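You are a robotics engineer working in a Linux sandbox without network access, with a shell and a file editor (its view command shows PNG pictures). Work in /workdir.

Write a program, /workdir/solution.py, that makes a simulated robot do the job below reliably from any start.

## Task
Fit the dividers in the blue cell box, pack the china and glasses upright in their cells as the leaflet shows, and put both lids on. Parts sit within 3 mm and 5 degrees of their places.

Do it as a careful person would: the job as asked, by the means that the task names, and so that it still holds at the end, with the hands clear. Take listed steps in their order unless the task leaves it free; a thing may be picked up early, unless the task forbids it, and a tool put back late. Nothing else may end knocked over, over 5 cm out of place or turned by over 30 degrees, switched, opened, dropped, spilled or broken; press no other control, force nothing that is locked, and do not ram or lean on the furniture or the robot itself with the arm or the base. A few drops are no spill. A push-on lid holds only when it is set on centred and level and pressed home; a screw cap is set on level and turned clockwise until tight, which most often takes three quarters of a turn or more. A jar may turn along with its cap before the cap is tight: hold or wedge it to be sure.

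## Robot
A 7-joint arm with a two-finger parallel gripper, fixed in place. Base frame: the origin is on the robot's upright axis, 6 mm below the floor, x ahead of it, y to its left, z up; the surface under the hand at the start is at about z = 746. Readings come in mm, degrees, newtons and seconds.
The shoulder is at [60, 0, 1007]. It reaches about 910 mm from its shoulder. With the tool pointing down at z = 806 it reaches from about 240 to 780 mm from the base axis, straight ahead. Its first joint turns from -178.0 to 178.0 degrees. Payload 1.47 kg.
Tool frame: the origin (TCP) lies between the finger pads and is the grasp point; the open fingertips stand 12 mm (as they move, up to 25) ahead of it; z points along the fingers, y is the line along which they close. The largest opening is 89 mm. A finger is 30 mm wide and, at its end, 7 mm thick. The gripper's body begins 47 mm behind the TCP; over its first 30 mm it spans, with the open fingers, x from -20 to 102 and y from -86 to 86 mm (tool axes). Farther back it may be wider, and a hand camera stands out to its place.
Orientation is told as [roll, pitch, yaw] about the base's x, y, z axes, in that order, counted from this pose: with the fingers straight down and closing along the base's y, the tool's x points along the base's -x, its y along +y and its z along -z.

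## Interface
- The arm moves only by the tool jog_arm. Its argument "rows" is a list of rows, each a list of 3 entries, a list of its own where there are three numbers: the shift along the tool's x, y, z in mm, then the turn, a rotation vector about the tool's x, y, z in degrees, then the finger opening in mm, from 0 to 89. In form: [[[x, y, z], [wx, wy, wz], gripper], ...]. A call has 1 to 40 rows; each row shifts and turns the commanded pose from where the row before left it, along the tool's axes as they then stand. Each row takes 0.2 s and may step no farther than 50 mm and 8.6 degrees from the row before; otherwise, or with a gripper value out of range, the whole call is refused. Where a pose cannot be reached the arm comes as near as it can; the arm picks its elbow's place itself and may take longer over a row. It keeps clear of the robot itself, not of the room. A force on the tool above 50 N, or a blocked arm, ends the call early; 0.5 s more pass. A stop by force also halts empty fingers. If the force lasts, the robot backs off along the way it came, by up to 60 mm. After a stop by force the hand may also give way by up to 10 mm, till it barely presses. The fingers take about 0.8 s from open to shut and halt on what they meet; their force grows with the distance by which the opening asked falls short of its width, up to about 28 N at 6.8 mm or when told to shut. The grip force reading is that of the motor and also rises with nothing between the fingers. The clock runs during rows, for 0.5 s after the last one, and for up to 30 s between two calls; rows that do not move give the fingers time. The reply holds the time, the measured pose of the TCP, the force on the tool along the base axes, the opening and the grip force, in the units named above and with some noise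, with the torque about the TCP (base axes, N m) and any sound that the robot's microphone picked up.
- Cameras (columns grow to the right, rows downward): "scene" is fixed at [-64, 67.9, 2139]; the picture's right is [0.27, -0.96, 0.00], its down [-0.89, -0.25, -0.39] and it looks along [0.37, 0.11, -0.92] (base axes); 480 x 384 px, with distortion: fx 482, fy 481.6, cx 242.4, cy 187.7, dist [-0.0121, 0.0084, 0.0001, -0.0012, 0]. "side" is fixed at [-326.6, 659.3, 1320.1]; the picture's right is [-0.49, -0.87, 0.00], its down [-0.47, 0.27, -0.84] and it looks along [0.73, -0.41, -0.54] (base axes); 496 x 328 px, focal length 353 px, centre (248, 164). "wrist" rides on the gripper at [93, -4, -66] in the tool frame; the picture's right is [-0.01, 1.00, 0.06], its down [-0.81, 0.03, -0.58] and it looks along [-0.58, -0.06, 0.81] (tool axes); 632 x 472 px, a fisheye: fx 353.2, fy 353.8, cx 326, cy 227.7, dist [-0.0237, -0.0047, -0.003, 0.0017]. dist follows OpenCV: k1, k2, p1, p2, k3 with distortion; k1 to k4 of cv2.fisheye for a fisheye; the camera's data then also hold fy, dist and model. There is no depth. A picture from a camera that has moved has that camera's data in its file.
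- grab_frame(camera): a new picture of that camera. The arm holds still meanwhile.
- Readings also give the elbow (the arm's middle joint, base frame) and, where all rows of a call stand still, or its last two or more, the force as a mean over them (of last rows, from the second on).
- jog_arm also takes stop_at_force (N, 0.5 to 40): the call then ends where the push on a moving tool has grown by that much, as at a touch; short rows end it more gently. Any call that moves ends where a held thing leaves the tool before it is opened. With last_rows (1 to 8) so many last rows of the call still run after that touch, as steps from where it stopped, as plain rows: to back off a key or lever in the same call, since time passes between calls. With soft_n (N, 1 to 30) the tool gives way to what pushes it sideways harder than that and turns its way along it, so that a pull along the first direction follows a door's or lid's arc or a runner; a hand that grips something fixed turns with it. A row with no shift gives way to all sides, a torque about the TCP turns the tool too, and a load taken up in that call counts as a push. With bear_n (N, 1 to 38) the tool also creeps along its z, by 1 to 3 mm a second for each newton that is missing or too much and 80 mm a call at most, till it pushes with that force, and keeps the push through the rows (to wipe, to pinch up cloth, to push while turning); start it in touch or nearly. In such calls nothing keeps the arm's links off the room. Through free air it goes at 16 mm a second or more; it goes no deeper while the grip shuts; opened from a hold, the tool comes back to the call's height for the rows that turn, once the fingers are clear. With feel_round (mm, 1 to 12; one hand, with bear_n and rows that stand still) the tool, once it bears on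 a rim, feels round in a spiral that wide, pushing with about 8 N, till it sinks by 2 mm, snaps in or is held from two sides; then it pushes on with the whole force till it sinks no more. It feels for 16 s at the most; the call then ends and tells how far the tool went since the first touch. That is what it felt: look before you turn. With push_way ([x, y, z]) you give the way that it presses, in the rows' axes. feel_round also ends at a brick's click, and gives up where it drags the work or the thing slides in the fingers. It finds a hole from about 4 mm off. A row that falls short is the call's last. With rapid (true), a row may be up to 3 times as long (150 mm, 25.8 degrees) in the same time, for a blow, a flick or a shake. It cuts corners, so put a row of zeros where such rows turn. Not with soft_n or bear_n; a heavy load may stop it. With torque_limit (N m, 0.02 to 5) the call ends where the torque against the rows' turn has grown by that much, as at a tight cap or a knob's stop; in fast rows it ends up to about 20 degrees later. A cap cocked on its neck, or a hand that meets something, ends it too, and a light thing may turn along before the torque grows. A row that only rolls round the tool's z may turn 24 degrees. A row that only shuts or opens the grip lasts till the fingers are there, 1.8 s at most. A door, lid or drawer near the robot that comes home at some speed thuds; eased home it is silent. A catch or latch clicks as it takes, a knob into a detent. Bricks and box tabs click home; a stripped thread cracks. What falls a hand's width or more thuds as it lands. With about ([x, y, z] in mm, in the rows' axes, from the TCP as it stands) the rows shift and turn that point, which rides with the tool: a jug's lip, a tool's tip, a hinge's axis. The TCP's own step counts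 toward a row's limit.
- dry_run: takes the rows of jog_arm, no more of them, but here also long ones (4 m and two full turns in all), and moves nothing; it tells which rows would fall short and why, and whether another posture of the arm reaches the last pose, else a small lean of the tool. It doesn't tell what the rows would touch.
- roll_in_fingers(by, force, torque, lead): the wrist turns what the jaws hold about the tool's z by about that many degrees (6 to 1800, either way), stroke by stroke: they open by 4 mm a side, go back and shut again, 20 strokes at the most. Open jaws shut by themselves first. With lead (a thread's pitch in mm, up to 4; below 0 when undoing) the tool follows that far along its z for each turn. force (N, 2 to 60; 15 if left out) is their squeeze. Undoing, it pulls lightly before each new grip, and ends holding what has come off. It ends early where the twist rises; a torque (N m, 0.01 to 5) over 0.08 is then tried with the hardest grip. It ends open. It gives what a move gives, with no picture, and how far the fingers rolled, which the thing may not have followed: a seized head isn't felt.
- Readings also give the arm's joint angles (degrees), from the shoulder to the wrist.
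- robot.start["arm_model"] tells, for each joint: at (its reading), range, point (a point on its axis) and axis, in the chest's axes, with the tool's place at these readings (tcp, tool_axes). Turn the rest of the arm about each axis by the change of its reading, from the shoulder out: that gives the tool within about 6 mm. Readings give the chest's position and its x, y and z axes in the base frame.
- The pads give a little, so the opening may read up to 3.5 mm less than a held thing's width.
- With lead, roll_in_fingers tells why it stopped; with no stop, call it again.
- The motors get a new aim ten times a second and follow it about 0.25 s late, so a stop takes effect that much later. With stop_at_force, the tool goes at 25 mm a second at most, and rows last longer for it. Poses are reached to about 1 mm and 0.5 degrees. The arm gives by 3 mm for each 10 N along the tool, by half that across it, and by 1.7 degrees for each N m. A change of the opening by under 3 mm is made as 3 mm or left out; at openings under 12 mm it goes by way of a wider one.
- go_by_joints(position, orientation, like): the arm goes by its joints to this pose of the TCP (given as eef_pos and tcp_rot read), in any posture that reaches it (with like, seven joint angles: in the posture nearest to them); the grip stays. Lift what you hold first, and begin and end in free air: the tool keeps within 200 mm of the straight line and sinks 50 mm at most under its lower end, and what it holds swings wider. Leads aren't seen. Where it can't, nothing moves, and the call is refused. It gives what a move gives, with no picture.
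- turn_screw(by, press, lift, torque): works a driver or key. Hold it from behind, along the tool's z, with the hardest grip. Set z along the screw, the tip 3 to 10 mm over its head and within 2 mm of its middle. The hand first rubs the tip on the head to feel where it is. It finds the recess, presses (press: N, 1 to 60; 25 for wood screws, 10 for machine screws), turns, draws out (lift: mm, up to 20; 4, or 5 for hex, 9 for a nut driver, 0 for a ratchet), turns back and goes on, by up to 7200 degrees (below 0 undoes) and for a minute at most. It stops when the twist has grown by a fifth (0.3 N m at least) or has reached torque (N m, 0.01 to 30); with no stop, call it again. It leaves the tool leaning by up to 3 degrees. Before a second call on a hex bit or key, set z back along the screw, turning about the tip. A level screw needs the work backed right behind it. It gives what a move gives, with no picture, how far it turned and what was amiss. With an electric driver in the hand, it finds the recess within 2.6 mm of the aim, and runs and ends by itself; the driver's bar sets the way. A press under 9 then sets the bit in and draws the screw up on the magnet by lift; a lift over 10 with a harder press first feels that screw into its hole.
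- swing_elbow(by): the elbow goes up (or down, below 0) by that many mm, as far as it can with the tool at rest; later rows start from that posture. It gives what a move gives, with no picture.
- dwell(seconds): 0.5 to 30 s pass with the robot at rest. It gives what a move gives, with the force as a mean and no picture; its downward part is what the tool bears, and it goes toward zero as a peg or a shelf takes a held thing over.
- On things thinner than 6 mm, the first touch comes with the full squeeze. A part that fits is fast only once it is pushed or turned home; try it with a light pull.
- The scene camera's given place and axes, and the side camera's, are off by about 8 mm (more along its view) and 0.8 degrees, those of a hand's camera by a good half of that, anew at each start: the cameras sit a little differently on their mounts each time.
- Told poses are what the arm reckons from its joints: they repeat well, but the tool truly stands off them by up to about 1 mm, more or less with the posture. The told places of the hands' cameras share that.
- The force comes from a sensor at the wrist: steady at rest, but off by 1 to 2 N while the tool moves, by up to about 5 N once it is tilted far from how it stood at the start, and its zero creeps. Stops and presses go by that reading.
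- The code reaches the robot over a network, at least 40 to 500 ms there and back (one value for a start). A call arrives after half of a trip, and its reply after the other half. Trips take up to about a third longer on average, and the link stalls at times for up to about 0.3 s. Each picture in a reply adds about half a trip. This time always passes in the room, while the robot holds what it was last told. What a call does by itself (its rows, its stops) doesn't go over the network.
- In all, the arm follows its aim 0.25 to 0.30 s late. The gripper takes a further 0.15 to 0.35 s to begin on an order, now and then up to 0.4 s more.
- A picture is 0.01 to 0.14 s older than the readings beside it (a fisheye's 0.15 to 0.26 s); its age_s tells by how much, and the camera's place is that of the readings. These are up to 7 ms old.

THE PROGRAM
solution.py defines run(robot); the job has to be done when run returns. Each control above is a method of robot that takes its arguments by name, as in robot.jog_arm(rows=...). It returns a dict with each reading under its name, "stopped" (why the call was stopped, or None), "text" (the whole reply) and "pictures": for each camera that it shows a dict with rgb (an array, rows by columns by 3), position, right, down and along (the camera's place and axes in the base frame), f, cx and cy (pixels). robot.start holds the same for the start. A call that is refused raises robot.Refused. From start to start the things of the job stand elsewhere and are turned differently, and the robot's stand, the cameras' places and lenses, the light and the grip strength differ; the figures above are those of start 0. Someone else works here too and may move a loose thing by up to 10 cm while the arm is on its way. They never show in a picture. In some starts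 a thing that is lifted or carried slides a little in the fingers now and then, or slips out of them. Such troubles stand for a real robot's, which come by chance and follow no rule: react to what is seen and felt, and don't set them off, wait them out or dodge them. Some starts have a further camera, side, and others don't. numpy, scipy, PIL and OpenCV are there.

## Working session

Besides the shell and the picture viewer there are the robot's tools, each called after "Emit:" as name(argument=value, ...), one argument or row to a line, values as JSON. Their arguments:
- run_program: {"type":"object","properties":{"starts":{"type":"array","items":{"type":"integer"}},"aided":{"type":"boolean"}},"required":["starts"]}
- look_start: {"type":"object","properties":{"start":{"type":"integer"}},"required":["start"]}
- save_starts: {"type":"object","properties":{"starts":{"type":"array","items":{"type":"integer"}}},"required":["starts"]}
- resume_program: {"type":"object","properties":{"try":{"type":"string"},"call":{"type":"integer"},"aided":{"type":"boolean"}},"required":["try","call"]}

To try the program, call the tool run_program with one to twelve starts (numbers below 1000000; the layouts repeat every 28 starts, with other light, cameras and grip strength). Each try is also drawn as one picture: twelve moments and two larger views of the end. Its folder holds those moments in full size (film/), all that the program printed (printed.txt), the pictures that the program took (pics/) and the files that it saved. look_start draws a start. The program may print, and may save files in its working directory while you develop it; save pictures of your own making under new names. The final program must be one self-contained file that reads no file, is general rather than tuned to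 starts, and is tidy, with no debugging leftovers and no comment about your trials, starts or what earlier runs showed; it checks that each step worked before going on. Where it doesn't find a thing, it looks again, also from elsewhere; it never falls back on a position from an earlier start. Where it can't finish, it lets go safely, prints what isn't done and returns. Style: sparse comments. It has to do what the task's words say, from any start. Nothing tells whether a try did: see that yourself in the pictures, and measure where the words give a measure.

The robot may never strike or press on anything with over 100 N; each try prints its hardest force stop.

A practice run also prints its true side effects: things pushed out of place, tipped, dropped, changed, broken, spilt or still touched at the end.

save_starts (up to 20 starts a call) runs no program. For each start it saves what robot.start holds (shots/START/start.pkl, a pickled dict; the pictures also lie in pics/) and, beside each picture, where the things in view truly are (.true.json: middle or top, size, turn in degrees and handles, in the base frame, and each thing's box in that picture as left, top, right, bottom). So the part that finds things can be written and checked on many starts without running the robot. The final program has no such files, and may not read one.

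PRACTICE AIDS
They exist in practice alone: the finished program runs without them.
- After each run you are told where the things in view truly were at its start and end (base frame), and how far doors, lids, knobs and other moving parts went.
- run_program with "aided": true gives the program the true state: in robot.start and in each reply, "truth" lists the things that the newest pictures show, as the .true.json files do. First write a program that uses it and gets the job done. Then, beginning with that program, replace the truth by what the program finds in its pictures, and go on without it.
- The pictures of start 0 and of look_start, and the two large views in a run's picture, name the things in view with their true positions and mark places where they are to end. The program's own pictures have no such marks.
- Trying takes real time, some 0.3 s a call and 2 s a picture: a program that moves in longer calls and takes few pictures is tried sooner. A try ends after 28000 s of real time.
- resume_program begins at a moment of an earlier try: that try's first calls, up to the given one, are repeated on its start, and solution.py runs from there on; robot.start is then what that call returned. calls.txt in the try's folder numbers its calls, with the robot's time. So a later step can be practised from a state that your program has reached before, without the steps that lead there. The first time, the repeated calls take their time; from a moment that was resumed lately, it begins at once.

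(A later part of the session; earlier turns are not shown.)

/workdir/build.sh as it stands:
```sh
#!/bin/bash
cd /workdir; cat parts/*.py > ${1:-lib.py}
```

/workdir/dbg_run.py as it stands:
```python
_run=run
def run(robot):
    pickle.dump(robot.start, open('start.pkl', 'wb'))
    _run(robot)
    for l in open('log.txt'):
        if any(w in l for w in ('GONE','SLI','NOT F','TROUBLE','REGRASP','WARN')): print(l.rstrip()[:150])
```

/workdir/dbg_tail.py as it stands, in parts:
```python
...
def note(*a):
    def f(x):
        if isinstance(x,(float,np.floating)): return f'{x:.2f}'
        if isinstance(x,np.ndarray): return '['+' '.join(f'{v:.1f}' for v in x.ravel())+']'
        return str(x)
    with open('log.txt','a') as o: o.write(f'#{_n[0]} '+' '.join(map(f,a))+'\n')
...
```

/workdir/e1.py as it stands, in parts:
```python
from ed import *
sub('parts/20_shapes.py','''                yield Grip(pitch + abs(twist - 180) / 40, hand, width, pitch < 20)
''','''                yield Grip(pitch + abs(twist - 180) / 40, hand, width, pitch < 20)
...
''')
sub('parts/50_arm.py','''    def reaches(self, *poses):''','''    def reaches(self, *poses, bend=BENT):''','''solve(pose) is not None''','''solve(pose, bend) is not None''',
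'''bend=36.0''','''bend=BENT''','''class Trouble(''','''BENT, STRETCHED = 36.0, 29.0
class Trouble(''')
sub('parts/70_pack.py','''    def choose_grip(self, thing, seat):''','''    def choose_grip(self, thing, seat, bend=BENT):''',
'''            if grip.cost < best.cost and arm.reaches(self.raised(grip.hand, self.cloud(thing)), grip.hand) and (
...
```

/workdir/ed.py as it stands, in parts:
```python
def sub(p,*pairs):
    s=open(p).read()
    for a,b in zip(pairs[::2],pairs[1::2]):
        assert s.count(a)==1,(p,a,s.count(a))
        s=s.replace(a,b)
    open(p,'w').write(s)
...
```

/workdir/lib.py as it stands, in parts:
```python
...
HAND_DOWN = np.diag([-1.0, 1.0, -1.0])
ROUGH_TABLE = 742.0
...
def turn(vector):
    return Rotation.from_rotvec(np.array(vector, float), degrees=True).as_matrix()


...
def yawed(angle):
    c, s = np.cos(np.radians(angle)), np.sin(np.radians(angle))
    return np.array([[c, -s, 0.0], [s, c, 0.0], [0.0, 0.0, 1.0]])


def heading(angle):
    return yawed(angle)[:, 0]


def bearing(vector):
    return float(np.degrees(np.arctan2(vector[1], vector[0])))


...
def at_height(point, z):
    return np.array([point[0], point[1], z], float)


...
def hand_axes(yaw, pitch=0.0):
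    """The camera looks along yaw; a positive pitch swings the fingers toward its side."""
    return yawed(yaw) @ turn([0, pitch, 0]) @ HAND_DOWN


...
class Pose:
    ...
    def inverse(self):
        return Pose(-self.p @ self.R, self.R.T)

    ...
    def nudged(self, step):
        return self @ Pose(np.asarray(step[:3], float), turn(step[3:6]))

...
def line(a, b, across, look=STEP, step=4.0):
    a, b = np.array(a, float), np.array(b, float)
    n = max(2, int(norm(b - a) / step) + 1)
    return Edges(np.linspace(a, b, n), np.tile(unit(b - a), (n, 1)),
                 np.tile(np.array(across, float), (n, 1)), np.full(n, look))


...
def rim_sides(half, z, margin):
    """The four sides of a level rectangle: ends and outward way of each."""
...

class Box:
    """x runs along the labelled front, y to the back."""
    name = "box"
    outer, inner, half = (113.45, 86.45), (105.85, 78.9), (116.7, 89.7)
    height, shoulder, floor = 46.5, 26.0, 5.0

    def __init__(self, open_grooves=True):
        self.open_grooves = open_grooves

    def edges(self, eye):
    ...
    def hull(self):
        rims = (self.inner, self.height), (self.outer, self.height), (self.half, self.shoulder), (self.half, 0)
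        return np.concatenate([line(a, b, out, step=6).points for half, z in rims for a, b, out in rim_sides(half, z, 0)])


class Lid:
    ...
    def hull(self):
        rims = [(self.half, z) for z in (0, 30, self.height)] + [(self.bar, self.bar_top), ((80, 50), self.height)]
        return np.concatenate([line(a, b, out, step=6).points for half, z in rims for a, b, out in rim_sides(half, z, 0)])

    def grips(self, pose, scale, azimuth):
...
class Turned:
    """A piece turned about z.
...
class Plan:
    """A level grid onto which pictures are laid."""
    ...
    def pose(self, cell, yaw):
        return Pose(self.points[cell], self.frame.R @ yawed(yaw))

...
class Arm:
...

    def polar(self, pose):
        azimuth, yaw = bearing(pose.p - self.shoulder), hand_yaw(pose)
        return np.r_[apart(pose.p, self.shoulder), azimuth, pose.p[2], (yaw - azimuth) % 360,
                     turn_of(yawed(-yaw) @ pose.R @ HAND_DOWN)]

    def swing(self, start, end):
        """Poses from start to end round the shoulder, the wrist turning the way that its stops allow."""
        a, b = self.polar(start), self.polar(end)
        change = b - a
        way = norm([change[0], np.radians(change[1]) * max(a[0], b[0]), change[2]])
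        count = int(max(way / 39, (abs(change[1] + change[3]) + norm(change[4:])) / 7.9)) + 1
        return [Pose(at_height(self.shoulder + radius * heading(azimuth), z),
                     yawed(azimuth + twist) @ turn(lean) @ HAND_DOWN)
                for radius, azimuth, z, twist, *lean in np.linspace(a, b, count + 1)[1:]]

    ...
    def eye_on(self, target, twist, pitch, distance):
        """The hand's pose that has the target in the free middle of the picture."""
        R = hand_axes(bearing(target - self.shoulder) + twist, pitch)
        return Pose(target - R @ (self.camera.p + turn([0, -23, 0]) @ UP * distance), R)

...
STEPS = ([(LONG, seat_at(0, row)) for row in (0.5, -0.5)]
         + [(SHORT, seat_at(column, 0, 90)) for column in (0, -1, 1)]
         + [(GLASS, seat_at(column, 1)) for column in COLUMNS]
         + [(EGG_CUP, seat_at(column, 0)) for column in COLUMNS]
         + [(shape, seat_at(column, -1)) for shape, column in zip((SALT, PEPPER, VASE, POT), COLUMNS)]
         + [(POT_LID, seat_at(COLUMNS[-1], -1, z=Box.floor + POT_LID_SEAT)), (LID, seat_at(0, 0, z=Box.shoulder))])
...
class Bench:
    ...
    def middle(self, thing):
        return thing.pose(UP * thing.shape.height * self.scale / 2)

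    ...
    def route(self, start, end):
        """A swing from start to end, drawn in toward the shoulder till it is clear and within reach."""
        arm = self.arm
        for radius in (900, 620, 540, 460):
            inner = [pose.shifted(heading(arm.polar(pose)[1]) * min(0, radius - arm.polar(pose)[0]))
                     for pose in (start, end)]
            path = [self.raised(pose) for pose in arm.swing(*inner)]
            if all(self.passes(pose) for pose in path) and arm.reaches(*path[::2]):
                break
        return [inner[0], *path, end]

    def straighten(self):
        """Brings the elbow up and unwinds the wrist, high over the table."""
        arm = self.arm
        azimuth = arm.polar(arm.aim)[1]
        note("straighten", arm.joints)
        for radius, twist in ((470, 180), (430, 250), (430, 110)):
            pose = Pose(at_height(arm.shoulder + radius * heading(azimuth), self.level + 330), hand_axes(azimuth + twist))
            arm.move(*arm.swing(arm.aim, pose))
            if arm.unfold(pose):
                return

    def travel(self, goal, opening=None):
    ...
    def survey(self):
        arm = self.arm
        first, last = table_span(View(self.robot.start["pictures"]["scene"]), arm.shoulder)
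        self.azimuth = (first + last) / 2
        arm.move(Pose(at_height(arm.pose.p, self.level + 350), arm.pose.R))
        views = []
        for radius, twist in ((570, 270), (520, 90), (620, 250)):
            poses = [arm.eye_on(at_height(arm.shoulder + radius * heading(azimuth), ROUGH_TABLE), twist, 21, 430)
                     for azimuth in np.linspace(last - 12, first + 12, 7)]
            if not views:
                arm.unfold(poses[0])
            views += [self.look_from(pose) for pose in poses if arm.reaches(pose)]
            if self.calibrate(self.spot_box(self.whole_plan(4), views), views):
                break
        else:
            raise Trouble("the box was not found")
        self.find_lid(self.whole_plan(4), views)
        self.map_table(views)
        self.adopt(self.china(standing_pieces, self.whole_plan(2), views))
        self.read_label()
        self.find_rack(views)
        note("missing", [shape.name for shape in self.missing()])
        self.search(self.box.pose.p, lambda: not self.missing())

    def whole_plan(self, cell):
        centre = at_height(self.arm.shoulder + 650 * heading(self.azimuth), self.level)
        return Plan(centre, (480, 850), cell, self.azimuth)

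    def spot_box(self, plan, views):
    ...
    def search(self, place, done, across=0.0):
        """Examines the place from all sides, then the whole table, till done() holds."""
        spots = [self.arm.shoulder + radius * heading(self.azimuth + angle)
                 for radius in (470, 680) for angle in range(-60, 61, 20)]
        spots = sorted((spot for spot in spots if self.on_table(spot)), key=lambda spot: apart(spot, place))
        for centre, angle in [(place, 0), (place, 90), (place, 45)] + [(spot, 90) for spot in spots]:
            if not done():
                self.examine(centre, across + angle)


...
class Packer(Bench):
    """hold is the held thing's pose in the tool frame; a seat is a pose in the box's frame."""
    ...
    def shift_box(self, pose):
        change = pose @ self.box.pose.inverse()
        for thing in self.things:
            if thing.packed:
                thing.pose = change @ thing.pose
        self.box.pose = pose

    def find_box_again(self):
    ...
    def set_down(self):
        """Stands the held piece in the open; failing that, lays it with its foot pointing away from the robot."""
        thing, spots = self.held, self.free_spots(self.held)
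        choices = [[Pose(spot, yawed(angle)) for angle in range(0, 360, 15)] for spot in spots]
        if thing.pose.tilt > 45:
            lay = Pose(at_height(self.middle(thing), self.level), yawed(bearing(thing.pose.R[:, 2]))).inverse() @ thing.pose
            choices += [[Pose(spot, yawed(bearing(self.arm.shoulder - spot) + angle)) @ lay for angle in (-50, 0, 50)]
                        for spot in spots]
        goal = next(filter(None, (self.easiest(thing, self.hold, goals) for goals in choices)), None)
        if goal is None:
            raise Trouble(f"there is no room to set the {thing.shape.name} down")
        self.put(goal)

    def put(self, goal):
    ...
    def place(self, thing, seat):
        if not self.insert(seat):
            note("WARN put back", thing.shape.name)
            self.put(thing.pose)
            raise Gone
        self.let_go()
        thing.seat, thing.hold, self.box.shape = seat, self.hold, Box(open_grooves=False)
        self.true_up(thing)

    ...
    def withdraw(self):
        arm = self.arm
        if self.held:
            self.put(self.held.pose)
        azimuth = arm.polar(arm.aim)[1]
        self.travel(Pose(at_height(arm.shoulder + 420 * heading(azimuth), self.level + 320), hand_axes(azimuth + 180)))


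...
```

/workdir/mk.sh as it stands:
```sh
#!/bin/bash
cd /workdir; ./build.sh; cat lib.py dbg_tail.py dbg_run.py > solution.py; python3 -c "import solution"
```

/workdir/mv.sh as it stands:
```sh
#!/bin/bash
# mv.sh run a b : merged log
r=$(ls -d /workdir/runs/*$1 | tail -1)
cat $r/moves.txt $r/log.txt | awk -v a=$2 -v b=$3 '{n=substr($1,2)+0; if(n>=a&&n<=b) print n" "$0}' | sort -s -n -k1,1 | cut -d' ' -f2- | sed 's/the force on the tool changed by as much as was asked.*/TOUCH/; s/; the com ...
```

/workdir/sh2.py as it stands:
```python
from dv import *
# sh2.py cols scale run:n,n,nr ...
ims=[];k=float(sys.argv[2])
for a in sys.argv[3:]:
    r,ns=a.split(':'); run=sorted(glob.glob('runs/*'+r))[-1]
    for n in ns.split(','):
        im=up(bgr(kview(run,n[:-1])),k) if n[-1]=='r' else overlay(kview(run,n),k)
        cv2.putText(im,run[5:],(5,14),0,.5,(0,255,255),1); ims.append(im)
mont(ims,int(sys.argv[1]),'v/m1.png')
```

```bash
cd /workdir && for s in 022_start107 022_start109 021_start90 021_start96 020_start82; do echo == $s; sed -n '/grip box lid/,$p' runs/$s/log.txt | cut -c1-150; done; ./mv.sh 022_start107 505 535 170 | grep -v "t="
```

```text
== 022_start107
#647 grip box lid 76.00 [781.8 20.6 836.4 241.4 5.8 40.0 2.1]
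#650 sight box lid [793.8 282.9 740.1] [-0.0 -0.3 -0.3] 0.02 0.96 0.62
#653 sight box lid [793.4 283.2 739.8] [-0.4 0.4 -0.3] -0.03 0.95 0.67
#656 closed 16.50 15.48 [-56.6 -8.9 78.7] [-55.4 -9.1 78.2] [-0.6 -0.6 2.3]
#658 hold box lid [-0.6 6.7 0.9] [-3.5 0.1 -3.1] 0.20 0.97 15.80
#658 SLID box lid [-0.6 6.7 0.9] [-3.5 0.1 -3.1] 0.97
#658 REGRASP box lid
#662 hold box lid [0.3 -0.0 -0.5] [0.1 -0.2 -0.0] 0.95 0.97 15.80
#666 lowered 3 [1.2 -0.6 0.5] [-0.4 -0.9 0.1] True
#669 grip box lid 0.00 [592.7 79.6 836.5 160.4 0.0 0.0 0.0]
#669 straighten [20.5 32.7 66.5 122.6 -95.6 38.7 92.6]
#674 sight box lid [168.3 582.1 740.2] [1.7 -0.9 -0.3] -0.38 0.87 0.72
#677 sight box lid [168.1 581.4 740.2] [-0.2 -0.6 0.1] -0.01 0.86 0.65
#680 closed 15.50 15.48 [-0.1 0.3 96.4] [0.0 0.0 96.1] [-0.3 -0.8 1.2]
#682 hold box lid [0.4 -0.3 0.6] [-0.2 0.1 0.1] 0.74 0.94 15.50
#685 hold box lid [0.3 0.6 -0.3] [0.1 -0.0 -0.1] 0.92 0.97 15.50
#685 box [-0.0 -0.0 0.0] 0.00 0.00 0.00
#689 hold box lid [-0.5 -0.3 -0.3] [-0.0 0.0 0.0] 0.87 0.96 15.50
#689 box [-0.0 -0.0 0.0] 0.00 0.00 0.00
#693 lowered 6 [0.8 0.2 3.1] [-0.3 -1.0 0.0] True
#694 lowered 16.00 [0.6 0.6 2.2] [0.0 -0.4 1.6] True
#703 box [-0.0 -0.0 0.0] 0.00 0.00 0.00
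#703 placed box lid [-0.5 1.0 0.8] [0.5 0.9 -0.8] [-0.1 0.0 -0.2] 0.66
== 022_start109
#621 grip box lid 68.00 [779.1 17.7 843.7 121.0 -5.8 32.0 -1.7]
#624 sight box lid [808.4 233.6 747.2] [0.6 0.1 0.1] 0.11 0.94 0.65
#627 sight box lid [807.9 234.0 746.9] [-0.5 0.4 -0.3] -0.05 0.91 0.67
#630 closed 16.40 15.57 [-46.0 8.0 85.5] [-45.5 9.0 85.0] [-0.7 0.9 1.3]
#632 hold box lid [-0.2 -5.0 0.7] [3.1 0.0 2.2] 0.28 0.97 16.00
#632 SLID box lid [-0.2 -5.0 0.7] [3.1 0.0 2.2] 0.97
#632 REGRASP box lid
#636 hold box lid [0.2 -0.1 -0.2] [-0.0 0.0 -0.0] 0.97 0.98 16.00
#640 lowered 3 [-0.3 1.8 0.0] [0.5 0.2 -0.2] True
#643 grip box lid 0.00 [636.3 74.2 843.7 195.8 0.0 0.0 -0.0]
#643 straighten [28.9 29.6 44.4 116.0 -21.1 13.4 -6.3]
#648 sight box lid [233.5 613.5 747.3] [0.1 1.3 0.2] -0.15 0.92 0.68
#651 sight box lid [233.5 613.3 747.6] [-0.0 -0.2 0.4] -0.02 0.93 0.61
#654 closed 15.60 15.57 [-0.3 0.2 96.6] [0.0 0.0 96.6] [-0.3 0.6 0.6]
#656 hold box lid [0.3 0.2 0.0] [0.0 -0.0 0.1] 0.97 0.97 15.60
#659 hold box lid [-0.5 -0.6 -0.1] [0.1 0.1 0.0] 0.94 0.99 15.60
#659 box [0.0 0.0 0.0] 0.00 0.00 0.00
#663 hold box lid [0.4 -0.3 0.1] [0.0 0.0 0.0] 0.98 0.99 15.60
#663 box [0.0 0.0 0.0] 0.00 0.00 0.00
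#667 lowered 6 [1.1 0.1 0.8] [-0.4 0.2 0.3] True
#668 lowered 16.00 [0.3 0.3 0.5] [-0.8 -0.3 1.6] True
#677 box [0.0 0.0 0.0] 0.00 0.00 0.00
#677 placed box lid [1.5 -0.3 0.1] [1.5 0.3 -0.1] [-0.1 -0.1 -0.1] 0.70
== 021_start90
#617 grip box lid 144.00 [789.6 -3.1 839.5 281.8 24.0 0.0 -0.0]
#620 sight box lid [852.5 -41.8 741.7] [-0.9 -0.2 -0.1] -0.06 0.94 0.68
#623 sight box lid [852.6 -41.9 741.8] [0.1 -0.0 0.2] 0.06 0.84 0.46
#626 closed 18.50 15.76 [-0.7 -34.4 91.2] [0.0 -35.2 91.3] [-0.5 -0.4 0.9]
#628 hold box lid [-0.0 -0.2 -0.0] [-0.1 -0.1 -0.0] 0.91 0.94 18.50
#628 REGRASP box lid
#631 hold box lid [-0.2 0.4 0.3] [-0.1 0.1 0.0] 0.88 0.92 18.50
#635 lowered 3 [0.3 0.4 -0.1] [-0.9 -0.3 0.3] True
#638 grip box lid 0.00 [638.2 50.6 839.3 174.4 0.0 0.0 0.0]
#641 sight box lid [465.8 492.7 741.7] [0.3 -0.2 -0.1] -0.08 0.93 0.68
#644 sight box lid [465.7 492.5 742.0] [-0.0 -0.2 0.3] 0.06 0.88 0.55
#647 closed 15.50 15.76 [0.5 0.4 97.9] [0.0 0.0 97.6] [-0.3 -0.8 0.7]
#649 hold box lid [-0.1 0.1 0.4] [-0.2 -0.2 0.2] 0.79 0.96 15.50
#652 hold box lid [0.1 -0.4 -0.0] [0.1 0.1 -0.1] 0.94 0.98 15.50
#652 box [0.0 0.0 0.0] 0.00 0.00 0.00
#656 hold box lid [0.1 0.1 -0.7] [-0.2 -0.1 0.0] 0.60 0.98 15.50
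#656 box [0.0 0.0 0.0] 0.00 0.00 0.00
#660 lowered 6 [0.4 0.3 1.6] [-1.0 -0.7 1.6] True
#661 lowered 16.00 [0.0 0.3 1.4] [-0.9 -0.5 1.7] True
#664 straighten [-8.1 33.5 34.8 89.6 -20.5 63.6 -82.7]
#672 box [0.0 0.0 0.0] 0.00 0.00 0.00
#672 placed box lid [-0.4 0.2 0.4] [0.4 0.2 -0.4] [-0.1 0.1 -0.1] 0.70
== 021_start96
#632 grip box lid 216.00 [825.3 23.0 836.5 271.3 36.0 -0.0 -0.0]
#635 sight box lid [826.4 324.9 732.4] [-0.2 -0.1 -0.6] -0.00 0.88 0.67
#638 sight box lid [827.3 324.3 732.1] [1.0 -0.5 -0.3] -0.08 0.84 0.48
#641 closed 19.60 16.80 [0.4 -53.5 88.5] [0.0 -55.0 87.9] [-0.3 -0.5 -0.8]
#643 hold box lid [-0.1 -0.6 -0.5] [0.1 -0.3 0.1] 0.81 0.88 19.60
#643 REGRASP box lid
#646 hold box lid [-0.5 -0.2 -0.3] [0.1 0.1 -0.1] 0.82 0.85 19.60
#650 lowered 3 [-0.3 0.9 -0.4] [0.1 -0.6 -0.5] True
#653 grip box lid 0.00 [639.5 78.0 836.3 177.0 0.0 0.0 0.0]
#656 sight box lid [193.6 626.5 732.8] [0.1 1.0 -0.2] 0.32 0.94 0.70
#659 sight box lid [193.8 626.2 732.6] [0.2 -0.3 -0.2] -0.00 0.92 0.61
#662 closed 16.80 16.80 [-0.7 0.3 103.2] [0.0 0.0 103.3] [-0.4 -0.3 -0.8]
#664 hold box lid [-0.4 -0.5 -0.3] [-0.1 -0.1 -0.0] 0.86 0.95 16.80
#667 hold box lid [-0.1 0.5 -0.0] [-0.1 -0.0 -0.0] 0.96 0.97 16.80
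#667 box [-0.0 -0.0 0.0] 0.00 0.00 0.00
#671 hold box lid [0.4 0.2 0.0] [0.0 0.0 -0.0] 0.97 0.98 16.80
#671 box [-0.0 -0.0 0.0] 0.00 0.00 0.00
#675 lowered 6 [0.3 0.2 0.8] [-0.5 -0.5 -2.5] True
#676 lowered 16.00 [0.4 0.5 0.4] [-0.9 -0.9 -0.3] True
#679 straighten [20.3 32.7 34.0 90.9 -19.7 62.5 -84.3]
#687 box [-0.0 -0.0 0.0] 0.00 0.00 0.00
#687 placed box lid [0.1 0.6 0.4] [-0.1 0.6 -0.5] [-0.2 0.1 0.5] 0.64
== 020_start82
#648 grip box lid 148.00 [848.4 -62.1 838.6 135.1 -17.3 39.7 -6.3]
#651 sight box lid [457.6 -756.4 741.5] [-0.3 1.4 0.3] -0.01 0.95 0.71
#654 sight box lid [457.6 -755.9 741.2] [-0.0 0.5 -0.3] 0.03 0.87 0.63
#657 closed 17.10 15.08 [-54.0 24.3 77.2] [-54.2 27.4 76.7] [-0.5 -1.3 -1.6]
#659 hold box lid [0.0 -0.2 -0.6] [0.2 -0.2 0.3] 0.84 0.94 17.10
#659 REGRASP box lid
#662 hold box lid [-0.1 0.8 0.5] [-0.2 0.1 -0.0] 0.89 0.95 17.10
#667 lowered 3 [-0.5 0.7 -0.3] [-0.6 -1.1 -2.1] True
#670 grip box lid 0.00 [532.7 -18.3 835.1 183.3 0.0 0.0 -0.0]
#670 straighten [128.3 -6.9 -146.2 134.6 90.7 12.4 -84.6]
#675 sight box lid [565.5 -166.3 741.0] [-0.4 0.5 -0.1] -0.16 0.85 0.75
#678 sight box lid [564.4 -166.1 740.9] [-1.1 0.3 -0.2] 0.07 0.79 0.63
#681 closed 15.10 15.08 [0.3 0.8 94.1] [0.0 0.0 93.9] [-0.4 -1.2 -1.4]
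#683 hold box lid [0.2 -0.2 -0.0] [-0.2 0.1 0.1] 0.90 0.97 15.10
#686 hold box lid [0.2 -0.4 -0.1] [0.2 -0.0 -0.0] 0.92 0.99 15.10
#686 box [0.0 0.0 0.0] 0.00 0.00 0.00
#690 hold box lid [-0.0 0.0 0.1] [0.1 0.0 0.0] 0.97 0.98 15.10
#690 box [0.0 0.0 0.0] 0.00 0.00 0.00
#694 lowered 6 [-0.2 0.1 0.7] [-0.3 -1.1 -1.3] True
#695 lowered 16.00 [-0.1 -0.1 0.4] [-1.1 -0.8 -1.1] True
#698 straighten [98.2 -20.8 -148.8 107.2 -12.6 55.5 86.2]
#706 box [0.0 0.0 0.0] 0.00 0.00 0.00
#706 placed box lid [0.9 0.7 0.9] [0.9 -0.7 -0.9] [-0.1 0.1 -0.1] 0.73
#506 sight vase [83.7 676.3 740.4] [-0.2 -0.9 -0.1] -0.00 0.62 1.00
#509 sight vase [83.8 675.7 740.5] [0.0 -0.5 0.1] 0.00 0.72 1.00
#513 closed 23.80 25.26 [0.4 -0.0 82.6] [0.0 0.0 83.1] [-0.3 -0.4 0.9]
#515 hold vase [-1.1 0.4 0.4] [-0.4 -0.2 -0.0] 0.71 0.75 23.80
#518 hold vase [0.1 -5.8 -0.7] [5.0 0.9 -0.0] 0.46 0.72 23.10
#518 SLID vase [0.1 -5.8 -0.7] [5.0 0.9 -0.0] 0.72
#518 box [0.4 0.3 -0.0] -0.01 0.91 0.56
#522 hold vase [0.4 0.7 -0.9] [-0.6 -0.7 -0.0] 0.65 0.74 23.10
#522 box [0.1 -0.3 -0.0] -0.02 0.91 0.46
#527 lowered 3 [0.5 -0.2 0.1] [-0.4 -0.4 1.0] True
#533 box [0.1 0.1 0.0] -0.02 0.90 0.59
#533 placed vase [1.5 -0.3 2.2] [-0.1 1.7 -2.0] [0.0 0.0 0.0] 0.99
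#533 grip pot 0.00 [576.0 90.0 810.7 180.0 0.0 0.0 -0.0]
```

```bash
cd /workdir && cat ed.py && python3 - <<'E'
from ed import *
sub('parts/20_shapes.py','''        rims = (self.inner, self.height), (self.outer, self.height), (self.half, self.shoulder), (self.half, 0)
        return np.concatenate([line(a, b, out, step=6).points for half, z in rims for a, b, out in rim_sides(half, z, 0)])
''','''        return rim_points((self.inner, self.height), (self.outer, self.height), (self.half, self.shoulder),
                          (self.half, 0))
''','''        rims = [(self.half, z) for z in (0, 30, self.height)] + [(self.bar, self.bar_top), ((80, 50), self.height)]
        return np.concatenate([line(a, b, out, step=6).points for half, z in rims for a, b, out in rim_sides(half, z, 0)])
''','''        return rim_points((self.half, 0), (self.half, self.height / 2), (self.half, self.height),
                          ((80, 50), self.height), (self.bar, self.bar_top))
''','''class Box:
''','''def rim_points(*rims):
    return np.concatenate([line(a, b, out, step=6).points for half, z in rims for a, b, out in rim_sides(half, z, 0)])


class Box:
''')
sub('parts/50_arm.py','''    def polar(self, pose):
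''','''    def around(self, radius, azimuth, z):
        return at_height(self.shoulder + radius * heading(azimuth), z)

    def polar(self, pose):
''','''        return [Pose(at_height(self.shoulder + radius * heading(azimuth), z),
                     yawed(azimuth + twist) @ turn(lean) @ HAND_DOWN)
''','''        return [Pose(self.around(radius, azimuth, z), yawed(azimuth + twist) @ turn(lean) @ HAND_DOWN)
''')
sub('parts/60_job.py','Pose(at_height(arm.shoulder + radius * heading(azimuth), self.level + 330), hand_axes(azimuth + twist))','Pose(arm.around(radius, azimuth, self.level + 330), hand_axes(azimuth + twist))',
'arm.eye_on(at_height(arm.shoulder + radius * heading(azimuth), ROUGH_TABLE), twist, 21, 430)','arm.eye_on(arm.around(radius, azimuth, ROUGH_TABLE), twist, 21, 430)',
'''        centre = at_height(self.arm.shoulder + 650 * heading(self.azimuth), self.level)
        return Plan(centre, (480, 850), cell, self.azimuth)
''','''        return Plan(self.arm.around(650, self.azimuth, self.level), (480, 850), cell, self.azimuth)
''','self.arm.shoulder + radius * heading(self.azimuth + angle)','self.arm.around(radius, self.azimuth + angle, self.level)')
sub('parts/70_pack.py','''            lay = Pose(at_height(self.middle(thing), self.level), yawed(bearing(thing.pose.R[:, 2]))).inverse() @ thing.pose
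''','''            under = Pose(at_height(self.middle(thing), self.level), yawed(bearing(thing.pose.R[:, 2])))
            lay = under.inverse() @ thing.pose
''','''            self.put(thing.pose)
            raise Gone
''','''            self.put(thing.pose)
            self.find_box_again()
            raise Gone
''','''        arm = self.arm
        if self.held:
            self.put(self.held.pose)
        azimuth = arm.polar(arm.aim)[1]
        self.travel(Pose(at_height(arm.shoulder + 420 * heading(azimuth), self.level + 320), hand_axes(azimuth + 180)))
''','''        if self.held:
            self.put(self.held.pose)
        azimuth = self.azimuth + 40
        self.travel(Pose(self.arm.around(450, azimuth, self.level + 320), hand_axes(azimuth + 250)))
''')
E
./mk.sh
cat > test_tail.py <<'E'

_pack=Packer.pack
_ug=Turned._upright_grips
_force=[None]
def ug(self,pose,scale,azimuth):
    for g in _ug(self,pose,scale,azimuth):
        if _force[0] is None or g.cost==300-10*_force[0]: yield g
Turned._upright_grips=ug
_pick=Packer.pick
def pick(self,thing,grip):
    _force[0]=None
    _pick(self,thing,grip)
Packer.pick=pick
def pack(self,shape,seat):
    k=len(STEPS)-len(self.todo)
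    if k in (1,7):
        note('WARN test shift',self.box.pose.p,self.box.pose.yaw); self.shift_box(self.box.pose.nudged([70,-50,0,0,0,20] if k==1 else [-25,10,0,0,0,-5]))
    _force[0]={5:3,6:8,9:5,13:5,15:5,16:5}.get(k)
    _pack(self,shape,seat)
Packer.pack=pack
E
cat lib.py dbg_tail.py test_tail.py dbg_run.py > solution.py; python3 -c "import solution"
```

```text
def sub(p,*pairs):
    s=open(p).read()
    for a,b in zip(pairs[::2],pairs[1::2]):
        assert s.count(a)==1,(p,a,s.count(a))
        s=s.replace(a,b)
    open(p,'w').write(s)
def cut(p,a,b,new):
    s=open(p).read(); i=s.index(a); j=s.index(b,i) if b else len(s)
    open(p,'w').write(s[:i]+new+s[j:])
```

Emit:
run_program(
  starts=[110,111],
)

```text
start 110: the program ran to its end; ended at 1159 s after 611 calls; force stops 0; side effects: none; picture: runs/023_start110/film.png
truly, at the start (base frame, mm): long divider middle [309.0, -701.0, 769.0], turned 70.0 degrees; long divider middle [263.0, -684.0, 769.0], turned 70.0 degrees; short divider middle [286.0, -692.0, 769.0], turned 70.0 degrees; short divider middle [239.0, -676.0, 769.0], turned 70.0 degrees; short divider middle [216.0, -667.0, 769.0], turned 70.0 degrees; cordial glass middle [584.0, -70.0, 779.0], turned 117.0 degrees; cordial glass middle [634.0, -110.0, 779.0], turned 116.0 degrees; cordial glass middle [558.0, -587.0, 779.0], turned -104.0 degrees; cordial glass middle [726.0, -122.0, 779.0], turned -163.0 degrees; egg cup middle [623.0, -247.0, 772.0], turned 20.0 degrees; egg cup middle [511.0, 87.0, 772.0], turned 58.0 degrees; egg cup middle [581.0, -353.0, 772.0], turned -62.0 degrees; egg cup middle [517.0, -3.0, 772.0], turned -84.0 degrees; salt shaker middle [444.0, -74.0, 777.0], turned 144.0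 degrees; pepper shaker middle [491.0, -136.0, 777.0], turned 15.0 degrees; posy vase middle [555.0, -215.0, 779.0], turned -154.0 degrees
truly, at the end (base frame, mm): long divider middle [401.0, -451.0, 768.0], turned 49.0 degrees; long divider middle [361.0, -416.0, 768.0], turned 49.0 degrees; short divider middle [381.0, -433.0, 768.0], turned 139.0 degrees; short divider middle [416.0, -393.0, 768.0], turned 139.0 degrees; short divider middle [346.0, -473.0, 768.0], turned 139.0 degrees; cordial glass middle [404.0, -489.0, 784.0], turned 29.0 degrees; cordial glass middle [369.0, -529.0, 784.0], turned 28.0 degrees; cordial glass middle [474.0, -408.0, 784.0], turned -135.0 degrees; cordial glass middle [439.0, -449.0, 784.0], turned 106.0 degrees; egg cup middle [398.0, -413.0, 777.0], turned -127.0 degrees; egg cup middle [329.0, -495.0, 777.0], turned 60.0 degrees; egg cup middle [435.0, -373.0, 777.0], turned -87.0 degrees; egg cup middle [364.0, -455.0, 777.0], turned -172.0 degrees; salt shaker middle [444.0, -74.0, 777.0], turned 144.0 degrees; pepper shaker middle [491.0, -136.0, 777.0], turned 15.0 degrees; posy vase middle [555.0, -215.0, 779.0], turned -154.0 degrees
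Stopped: the salt shaker cannot be gripped where it is
Not packed: salt shaker, pepper shaker, vase, pot, pot lid, box lid
#158 WARN test shift [380.0 -431.6 741.1] -130.60
#173 WARN box lost
#311 REGRASP glass
#361 REGRASP glass
#401 WARN test shift [381.4 -433.1 741.2] -130.87
#417 WARN box lost
#486 REGRASP egg cup

start 111: the program ran to its end; ended at 1019 s after 547 calls; force stops 0; side effects: none; picture: runs/023_start111/film.png
truly, at the start (base frame, mm): long divider middle [617.0, 125.0, 777.0], turned 144.0 degrees; long divider middle [585.0, 81.0, 777.0], turned 144.0 degrees; short divider middle [601.0, 103.0, 777.0], turned 144.0 degrees; short divider middle [569.0, 60.0, 777.0], turned 144.0 degrees; short divider middle [554.0, 38.0, 777.0], turned 144.0 degrees; cordial glass middle [558.0, 464.0, 788.0], turned -173.0 degrees; cordial glass middle [223.0, 463.0, 788.0], turned 81.0 degrees; cordial glass middle [404.0, 685.0, 788.0], turned -86.0 degrees; cordial glass middle [345.0, 238.0, 788.0], turned -59.0 degrees; egg cup middle [437.0, 588.0, 780.0], turned 52.0 degrees; egg cup middle [264.0, 522.0, 780.0], turned 47.0 degrees; egg cup middle [-66.0, 552.0, 780.0], turned -127.0 degrees; egg cup middle [13.0, 654.0, 780.0], turned 144.0 degrees; salt shaker middle [270.0, 315.0, 785.0], turned -52.0 degrees; pepper shaker middle [256.0, 642.0, 785.0], turned 130.0 degrees; posy vase middle [124.0, 471.0, 788.0], turned -24.0 degrees
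truly, at the end (base frame, mm): long divider middle [478.0, 363.0, 776.0], turned -60.0 degrees; long divider middle [428.0, 334.0, 776.0], turned 120.0 degrees; short divider middle [453.0, 349.0, 776.0], turned -150.0 degrees; short divider middle [481.0, 299.0, 776.0], turned -150.0 degrees; short divider middle [425.0, 398.0, 776.0], turned -150.0 degrees; cordial glass middle [517.0, 353.0, 793.0], turned -131.0 degrees; cordial glass middle [490.0, 403.0, 793.0], turned 78.0 degrees; cordial glass middle [546.0, 302.0, 793.0], turned -59.0 degrees; cordial glass middle [461.0, 453.0, 793.0], turned -48.0 degrees; egg cup middle [496.0, 274.0, 785.0], turned 79.0 degrees; egg cup middle [467.0, 325.0, 785.0], turned 58.0 degrees; egg cup middle [439.0, 374.0, 785.0], turned -145.0 degrees; egg cup middle [411.0, 423.0, 785.0], turned 81.0 degrees; salt shaker middle [270.0, 315.0, 785.0], turned -52.0 degrees; pepper shaker middle [256.0, 642.0, 785.0], turned 130.0 degrees; posy vase middle [124.0, 471.0, 788.0], turned -24.0 degrees
Stopped: the salt shaker cannot be gripped where it is
Not packed: salt shaker, pepper shaker, vase, pot, pot lid, box lid
#90 WARN test shift [451.9 347.6 747.3] -60.42
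#103 WARN box lost
#237 REGRASP glass
#288 REGRASP glass
#328 WARN test shift [453.1 347.6 747.2] -60.22
#342 WARN box lost
#406 SLID egg cup [-11.1 0.9 -7.2] [-0.9 -12.3 -0.2] 0.90
#406 REGRASP egg cup
#422 GONE egg cup [322.2 531.4 884.6]
```

```bash
cd /workdir && ./mv.sh 023_start111 393 450 170 | grep -v "t="; ./mv.sh 023_start111 222 260 170 | grep -v "t="; ./mv.sh 023_start110 472 505 170 | grep -v "t="; python3 sh2.py 3 0.8 023_start111:404,406,409,422 023_start110:486,311
```

```text
#395 box [-0.2 -0.1 -0.1] -0.00 0.90 0.86
#395 placed glass [0.6 0.0 1.9] [-0.0 0.4 -1.9] [0.0 0.0 0.0] 0.98
#395 grip egg cup 250.00 [537.7 68.7 811.1 180.0 0.0 44.0 -0.0]
#398 sight egg cup [263.9 521.2 747.2] [0.2 -0.5 0.0] 0.00 0.93 1.00
#401 sight egg cup [264.3 521.2 747.4] [0.4 -0.0 0.2] 0.01 0.90 1.00
#404 closed 39.50 43.28 [-28.3 -0.2 61.3] [-28.4 0.0 61.4] [0.9 -0.6 0.3]
#406 hold egg cup [-11.1 0.9 -7.2] [-0.9 -12.3 -0.2] 0.46 0.90 39.50
#406 SLID egg cup [-11.1 0.9 -7.2] [-0.9 -12.3 -0.2] 0.90
#406 REGRASP egg cup
#410 hold egg cup [-0.2 0.1 0.6] [-0.2 0.3 -0.0] 0.88 0.91 39.50
#414 lowered 3 [-0.5 1.1 4.1] [1.2 -0.3 0.6] True
#417 grip egg cup 0.00 [592.0 63.7 820.5 180.0 0.0 0.0 -0.0]
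#417 straighten [-59.4 -20.8 124.4 127.4 152.1 19.4 -138.3]
#422 sight egg cup [324.0 534.6 747.2] [1.5 3.9 -0.0] 0.02 0.33 1.00
#422 GONE egg cup [322.2 531.4 884.6]
#431 found egg cup [324.0 539.2 747.2] 0.00 0.00 0.84
#431 grip egg cup 0.00 [655.3 94.1 820.5 180.0 0.0 0.0 -0.0]
#434 sight egg cup [13.7 652.9 747.2] [0.4 -0.8 0.0] 0.00 0.85 1.00
#437 sight egg cup [13.4 652.5 747.3] [-0.3 -0.4 0.1] 0.00 0.87 0.97
#440 closed 42.30 43.28 [0.0 -0.4 73.5] [0.0 0.0 73.3] [0.2 -0.2 0.2]
#442 hold egg cup [0.7 0.5 -0.8] [-0.2 0.3 0.0] 0.78 0.87 42.30
#445 hold egg cup [1.2 0.5 -0.5] [-0.2 0.5 0.0] 0.77 0.86 42.30
#445 box [0.2 0.0 0.1] 0.02 0.85 0.74
#449 hold egg cup [0.3 0.6 -0.6] [-0.3 0.2 0.0] 0.83 0.90 42.30
#449 box [0.4 -0.4 0.4] 0.02 0.82 0.68
#226 box [0.0 1.0 0.0] 0.08 0.93 0.99
#226 placed short divider [-0.3 -3.4 1.2] [-3.4 -0.4 -1.2] [0.0 -0.0 -0.0] 0.85
#226 grip glass 270.00 [465.1 70.6 823.6 180.0 0.0 44.0 -0.0]
#229 sight glass [223.3 462.1 747.2] [0.7 0.1 -0.0] -0.00 0.73 1.00
#232 sight glass [223.0 461.9 747.3] [-0.2 -0.2 0.2] 0.01 0.91 1.00
#235 closed 36.10 38.80 [-35.7 0.9 72.6] [-35.4 -0.0 72.0] [0.9 -0.6 0.0]
#237 hold glass [-4.4 -1.0 -5.8] [1.0 -5.5 0.0] 0.89 0.92 36.10
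#237 REGRASP glass
#240 hold glass [-2.0 1.2 -2.9] [-1.2 -2.6 -0.1] 0.88 0.90 36.10
#244 lowered 3 [-0.1 0.2 -0.3] [0.6 -0.5 0.7] True
#247 grip glass 0.00 [370.4 39.8 831.1 180.0 0.0 0.0 0.0]
#247 straighten [50.3 16.8 35.3 123.9 -97.3 18.6 103.2]
#252 sight glass [344.4 237.1 747.2] [-0.0 -0.2 0.0] 0.00 0.83 1.00
#255 sight glass [344.2 237.1 747.6] [-0.2 0.0 0.4] 0.01 0.80 0.97
#258 closed 38.10 38.80 [-0.2 0.3 83.8] [0.0 0.0 83.9] [0.1 -0.5 -0.0]
#260 hold glass [0.1 -0.3 0.3] [0.2 -0.2 -0.0] 0.76 0.78 38.10
#473 box [-0.2 0.4 -0.1] -0.01 0.94 0.70
#473 placed glass [0.3 0.1 0.7] [0.3 0.1 -0.7] [0.0 0.0 0.0] 0.99
#473 grip egg cup 250.00 [607.4 -34.0 800.9 180.0 -0.0 44.0 0.0]
#473 straighten [-20.8 12.8 -34.7 119.2 -7.9 33.9 41.8]
#478 sight egg cup [581.7 -352.3 740.7] [-0.4 0.1 0.0] 0.00 0.82 1.00
#481 sight egg cup [581.3 -352.2 740.7] [-0.4 0.0 -0.0] -0.00 0.93 0.98
#484 closed 37.20 40.29 [-25.3 0.3 59.4] [-25.6 -0.0 58.9] [-1.1 0.0 0.7]
#486 hold egg cup [-2.2 -1.8 -2.8] [2.4 -3.2 0.0] 0.86 0.89 37.20
#486 REGRASP egg cup
#489 hold egg cup [0.7 -3.9 -0.6] [5.1 -0.1 0.0] 0.88 0.90 36.80
#493 lowered 3 [0.2 0.3 0.3] [-0.7 0.1 1.1] True
#496 grip egg cup 0.00 [603.9 -13.6 810.9 180.0 0.0 0.0 -0.0]
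#496 straighten [-131.5 -30.8 126.3 132.6 29.6 -7.9 12.5]
#501 sight egg cup [647.9 -141.2 740.9] [0.9 0.9 0.2] 0.00 0.83 1.00
#504 sight egg cup [647.6 -141.9 740.9] [-0.3 -0.7 0.1] 0.00 0.87 0.97
```

View /workdir/v/m1.png

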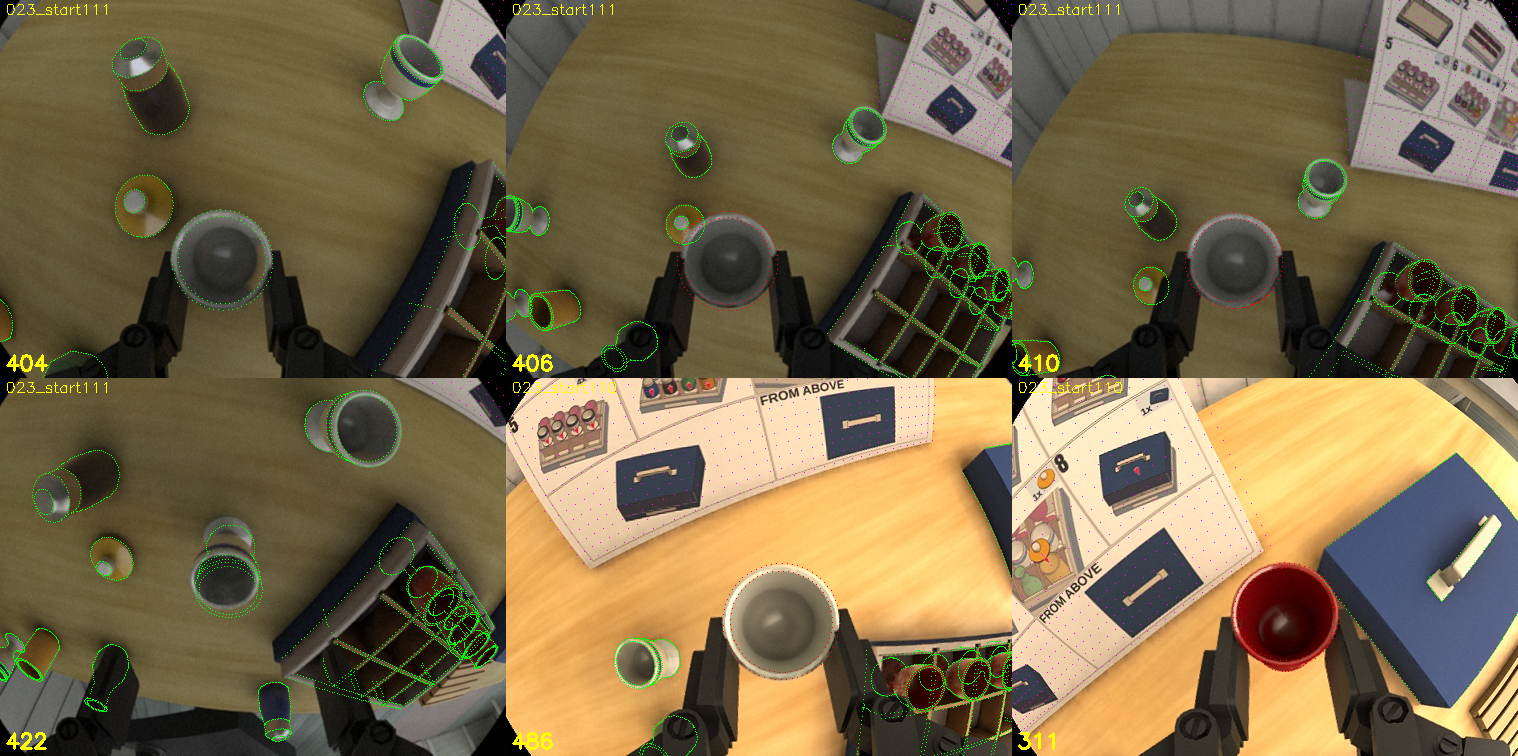

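```bash
cd /workdir && ./mk.sh
```

```text
(no output)
```

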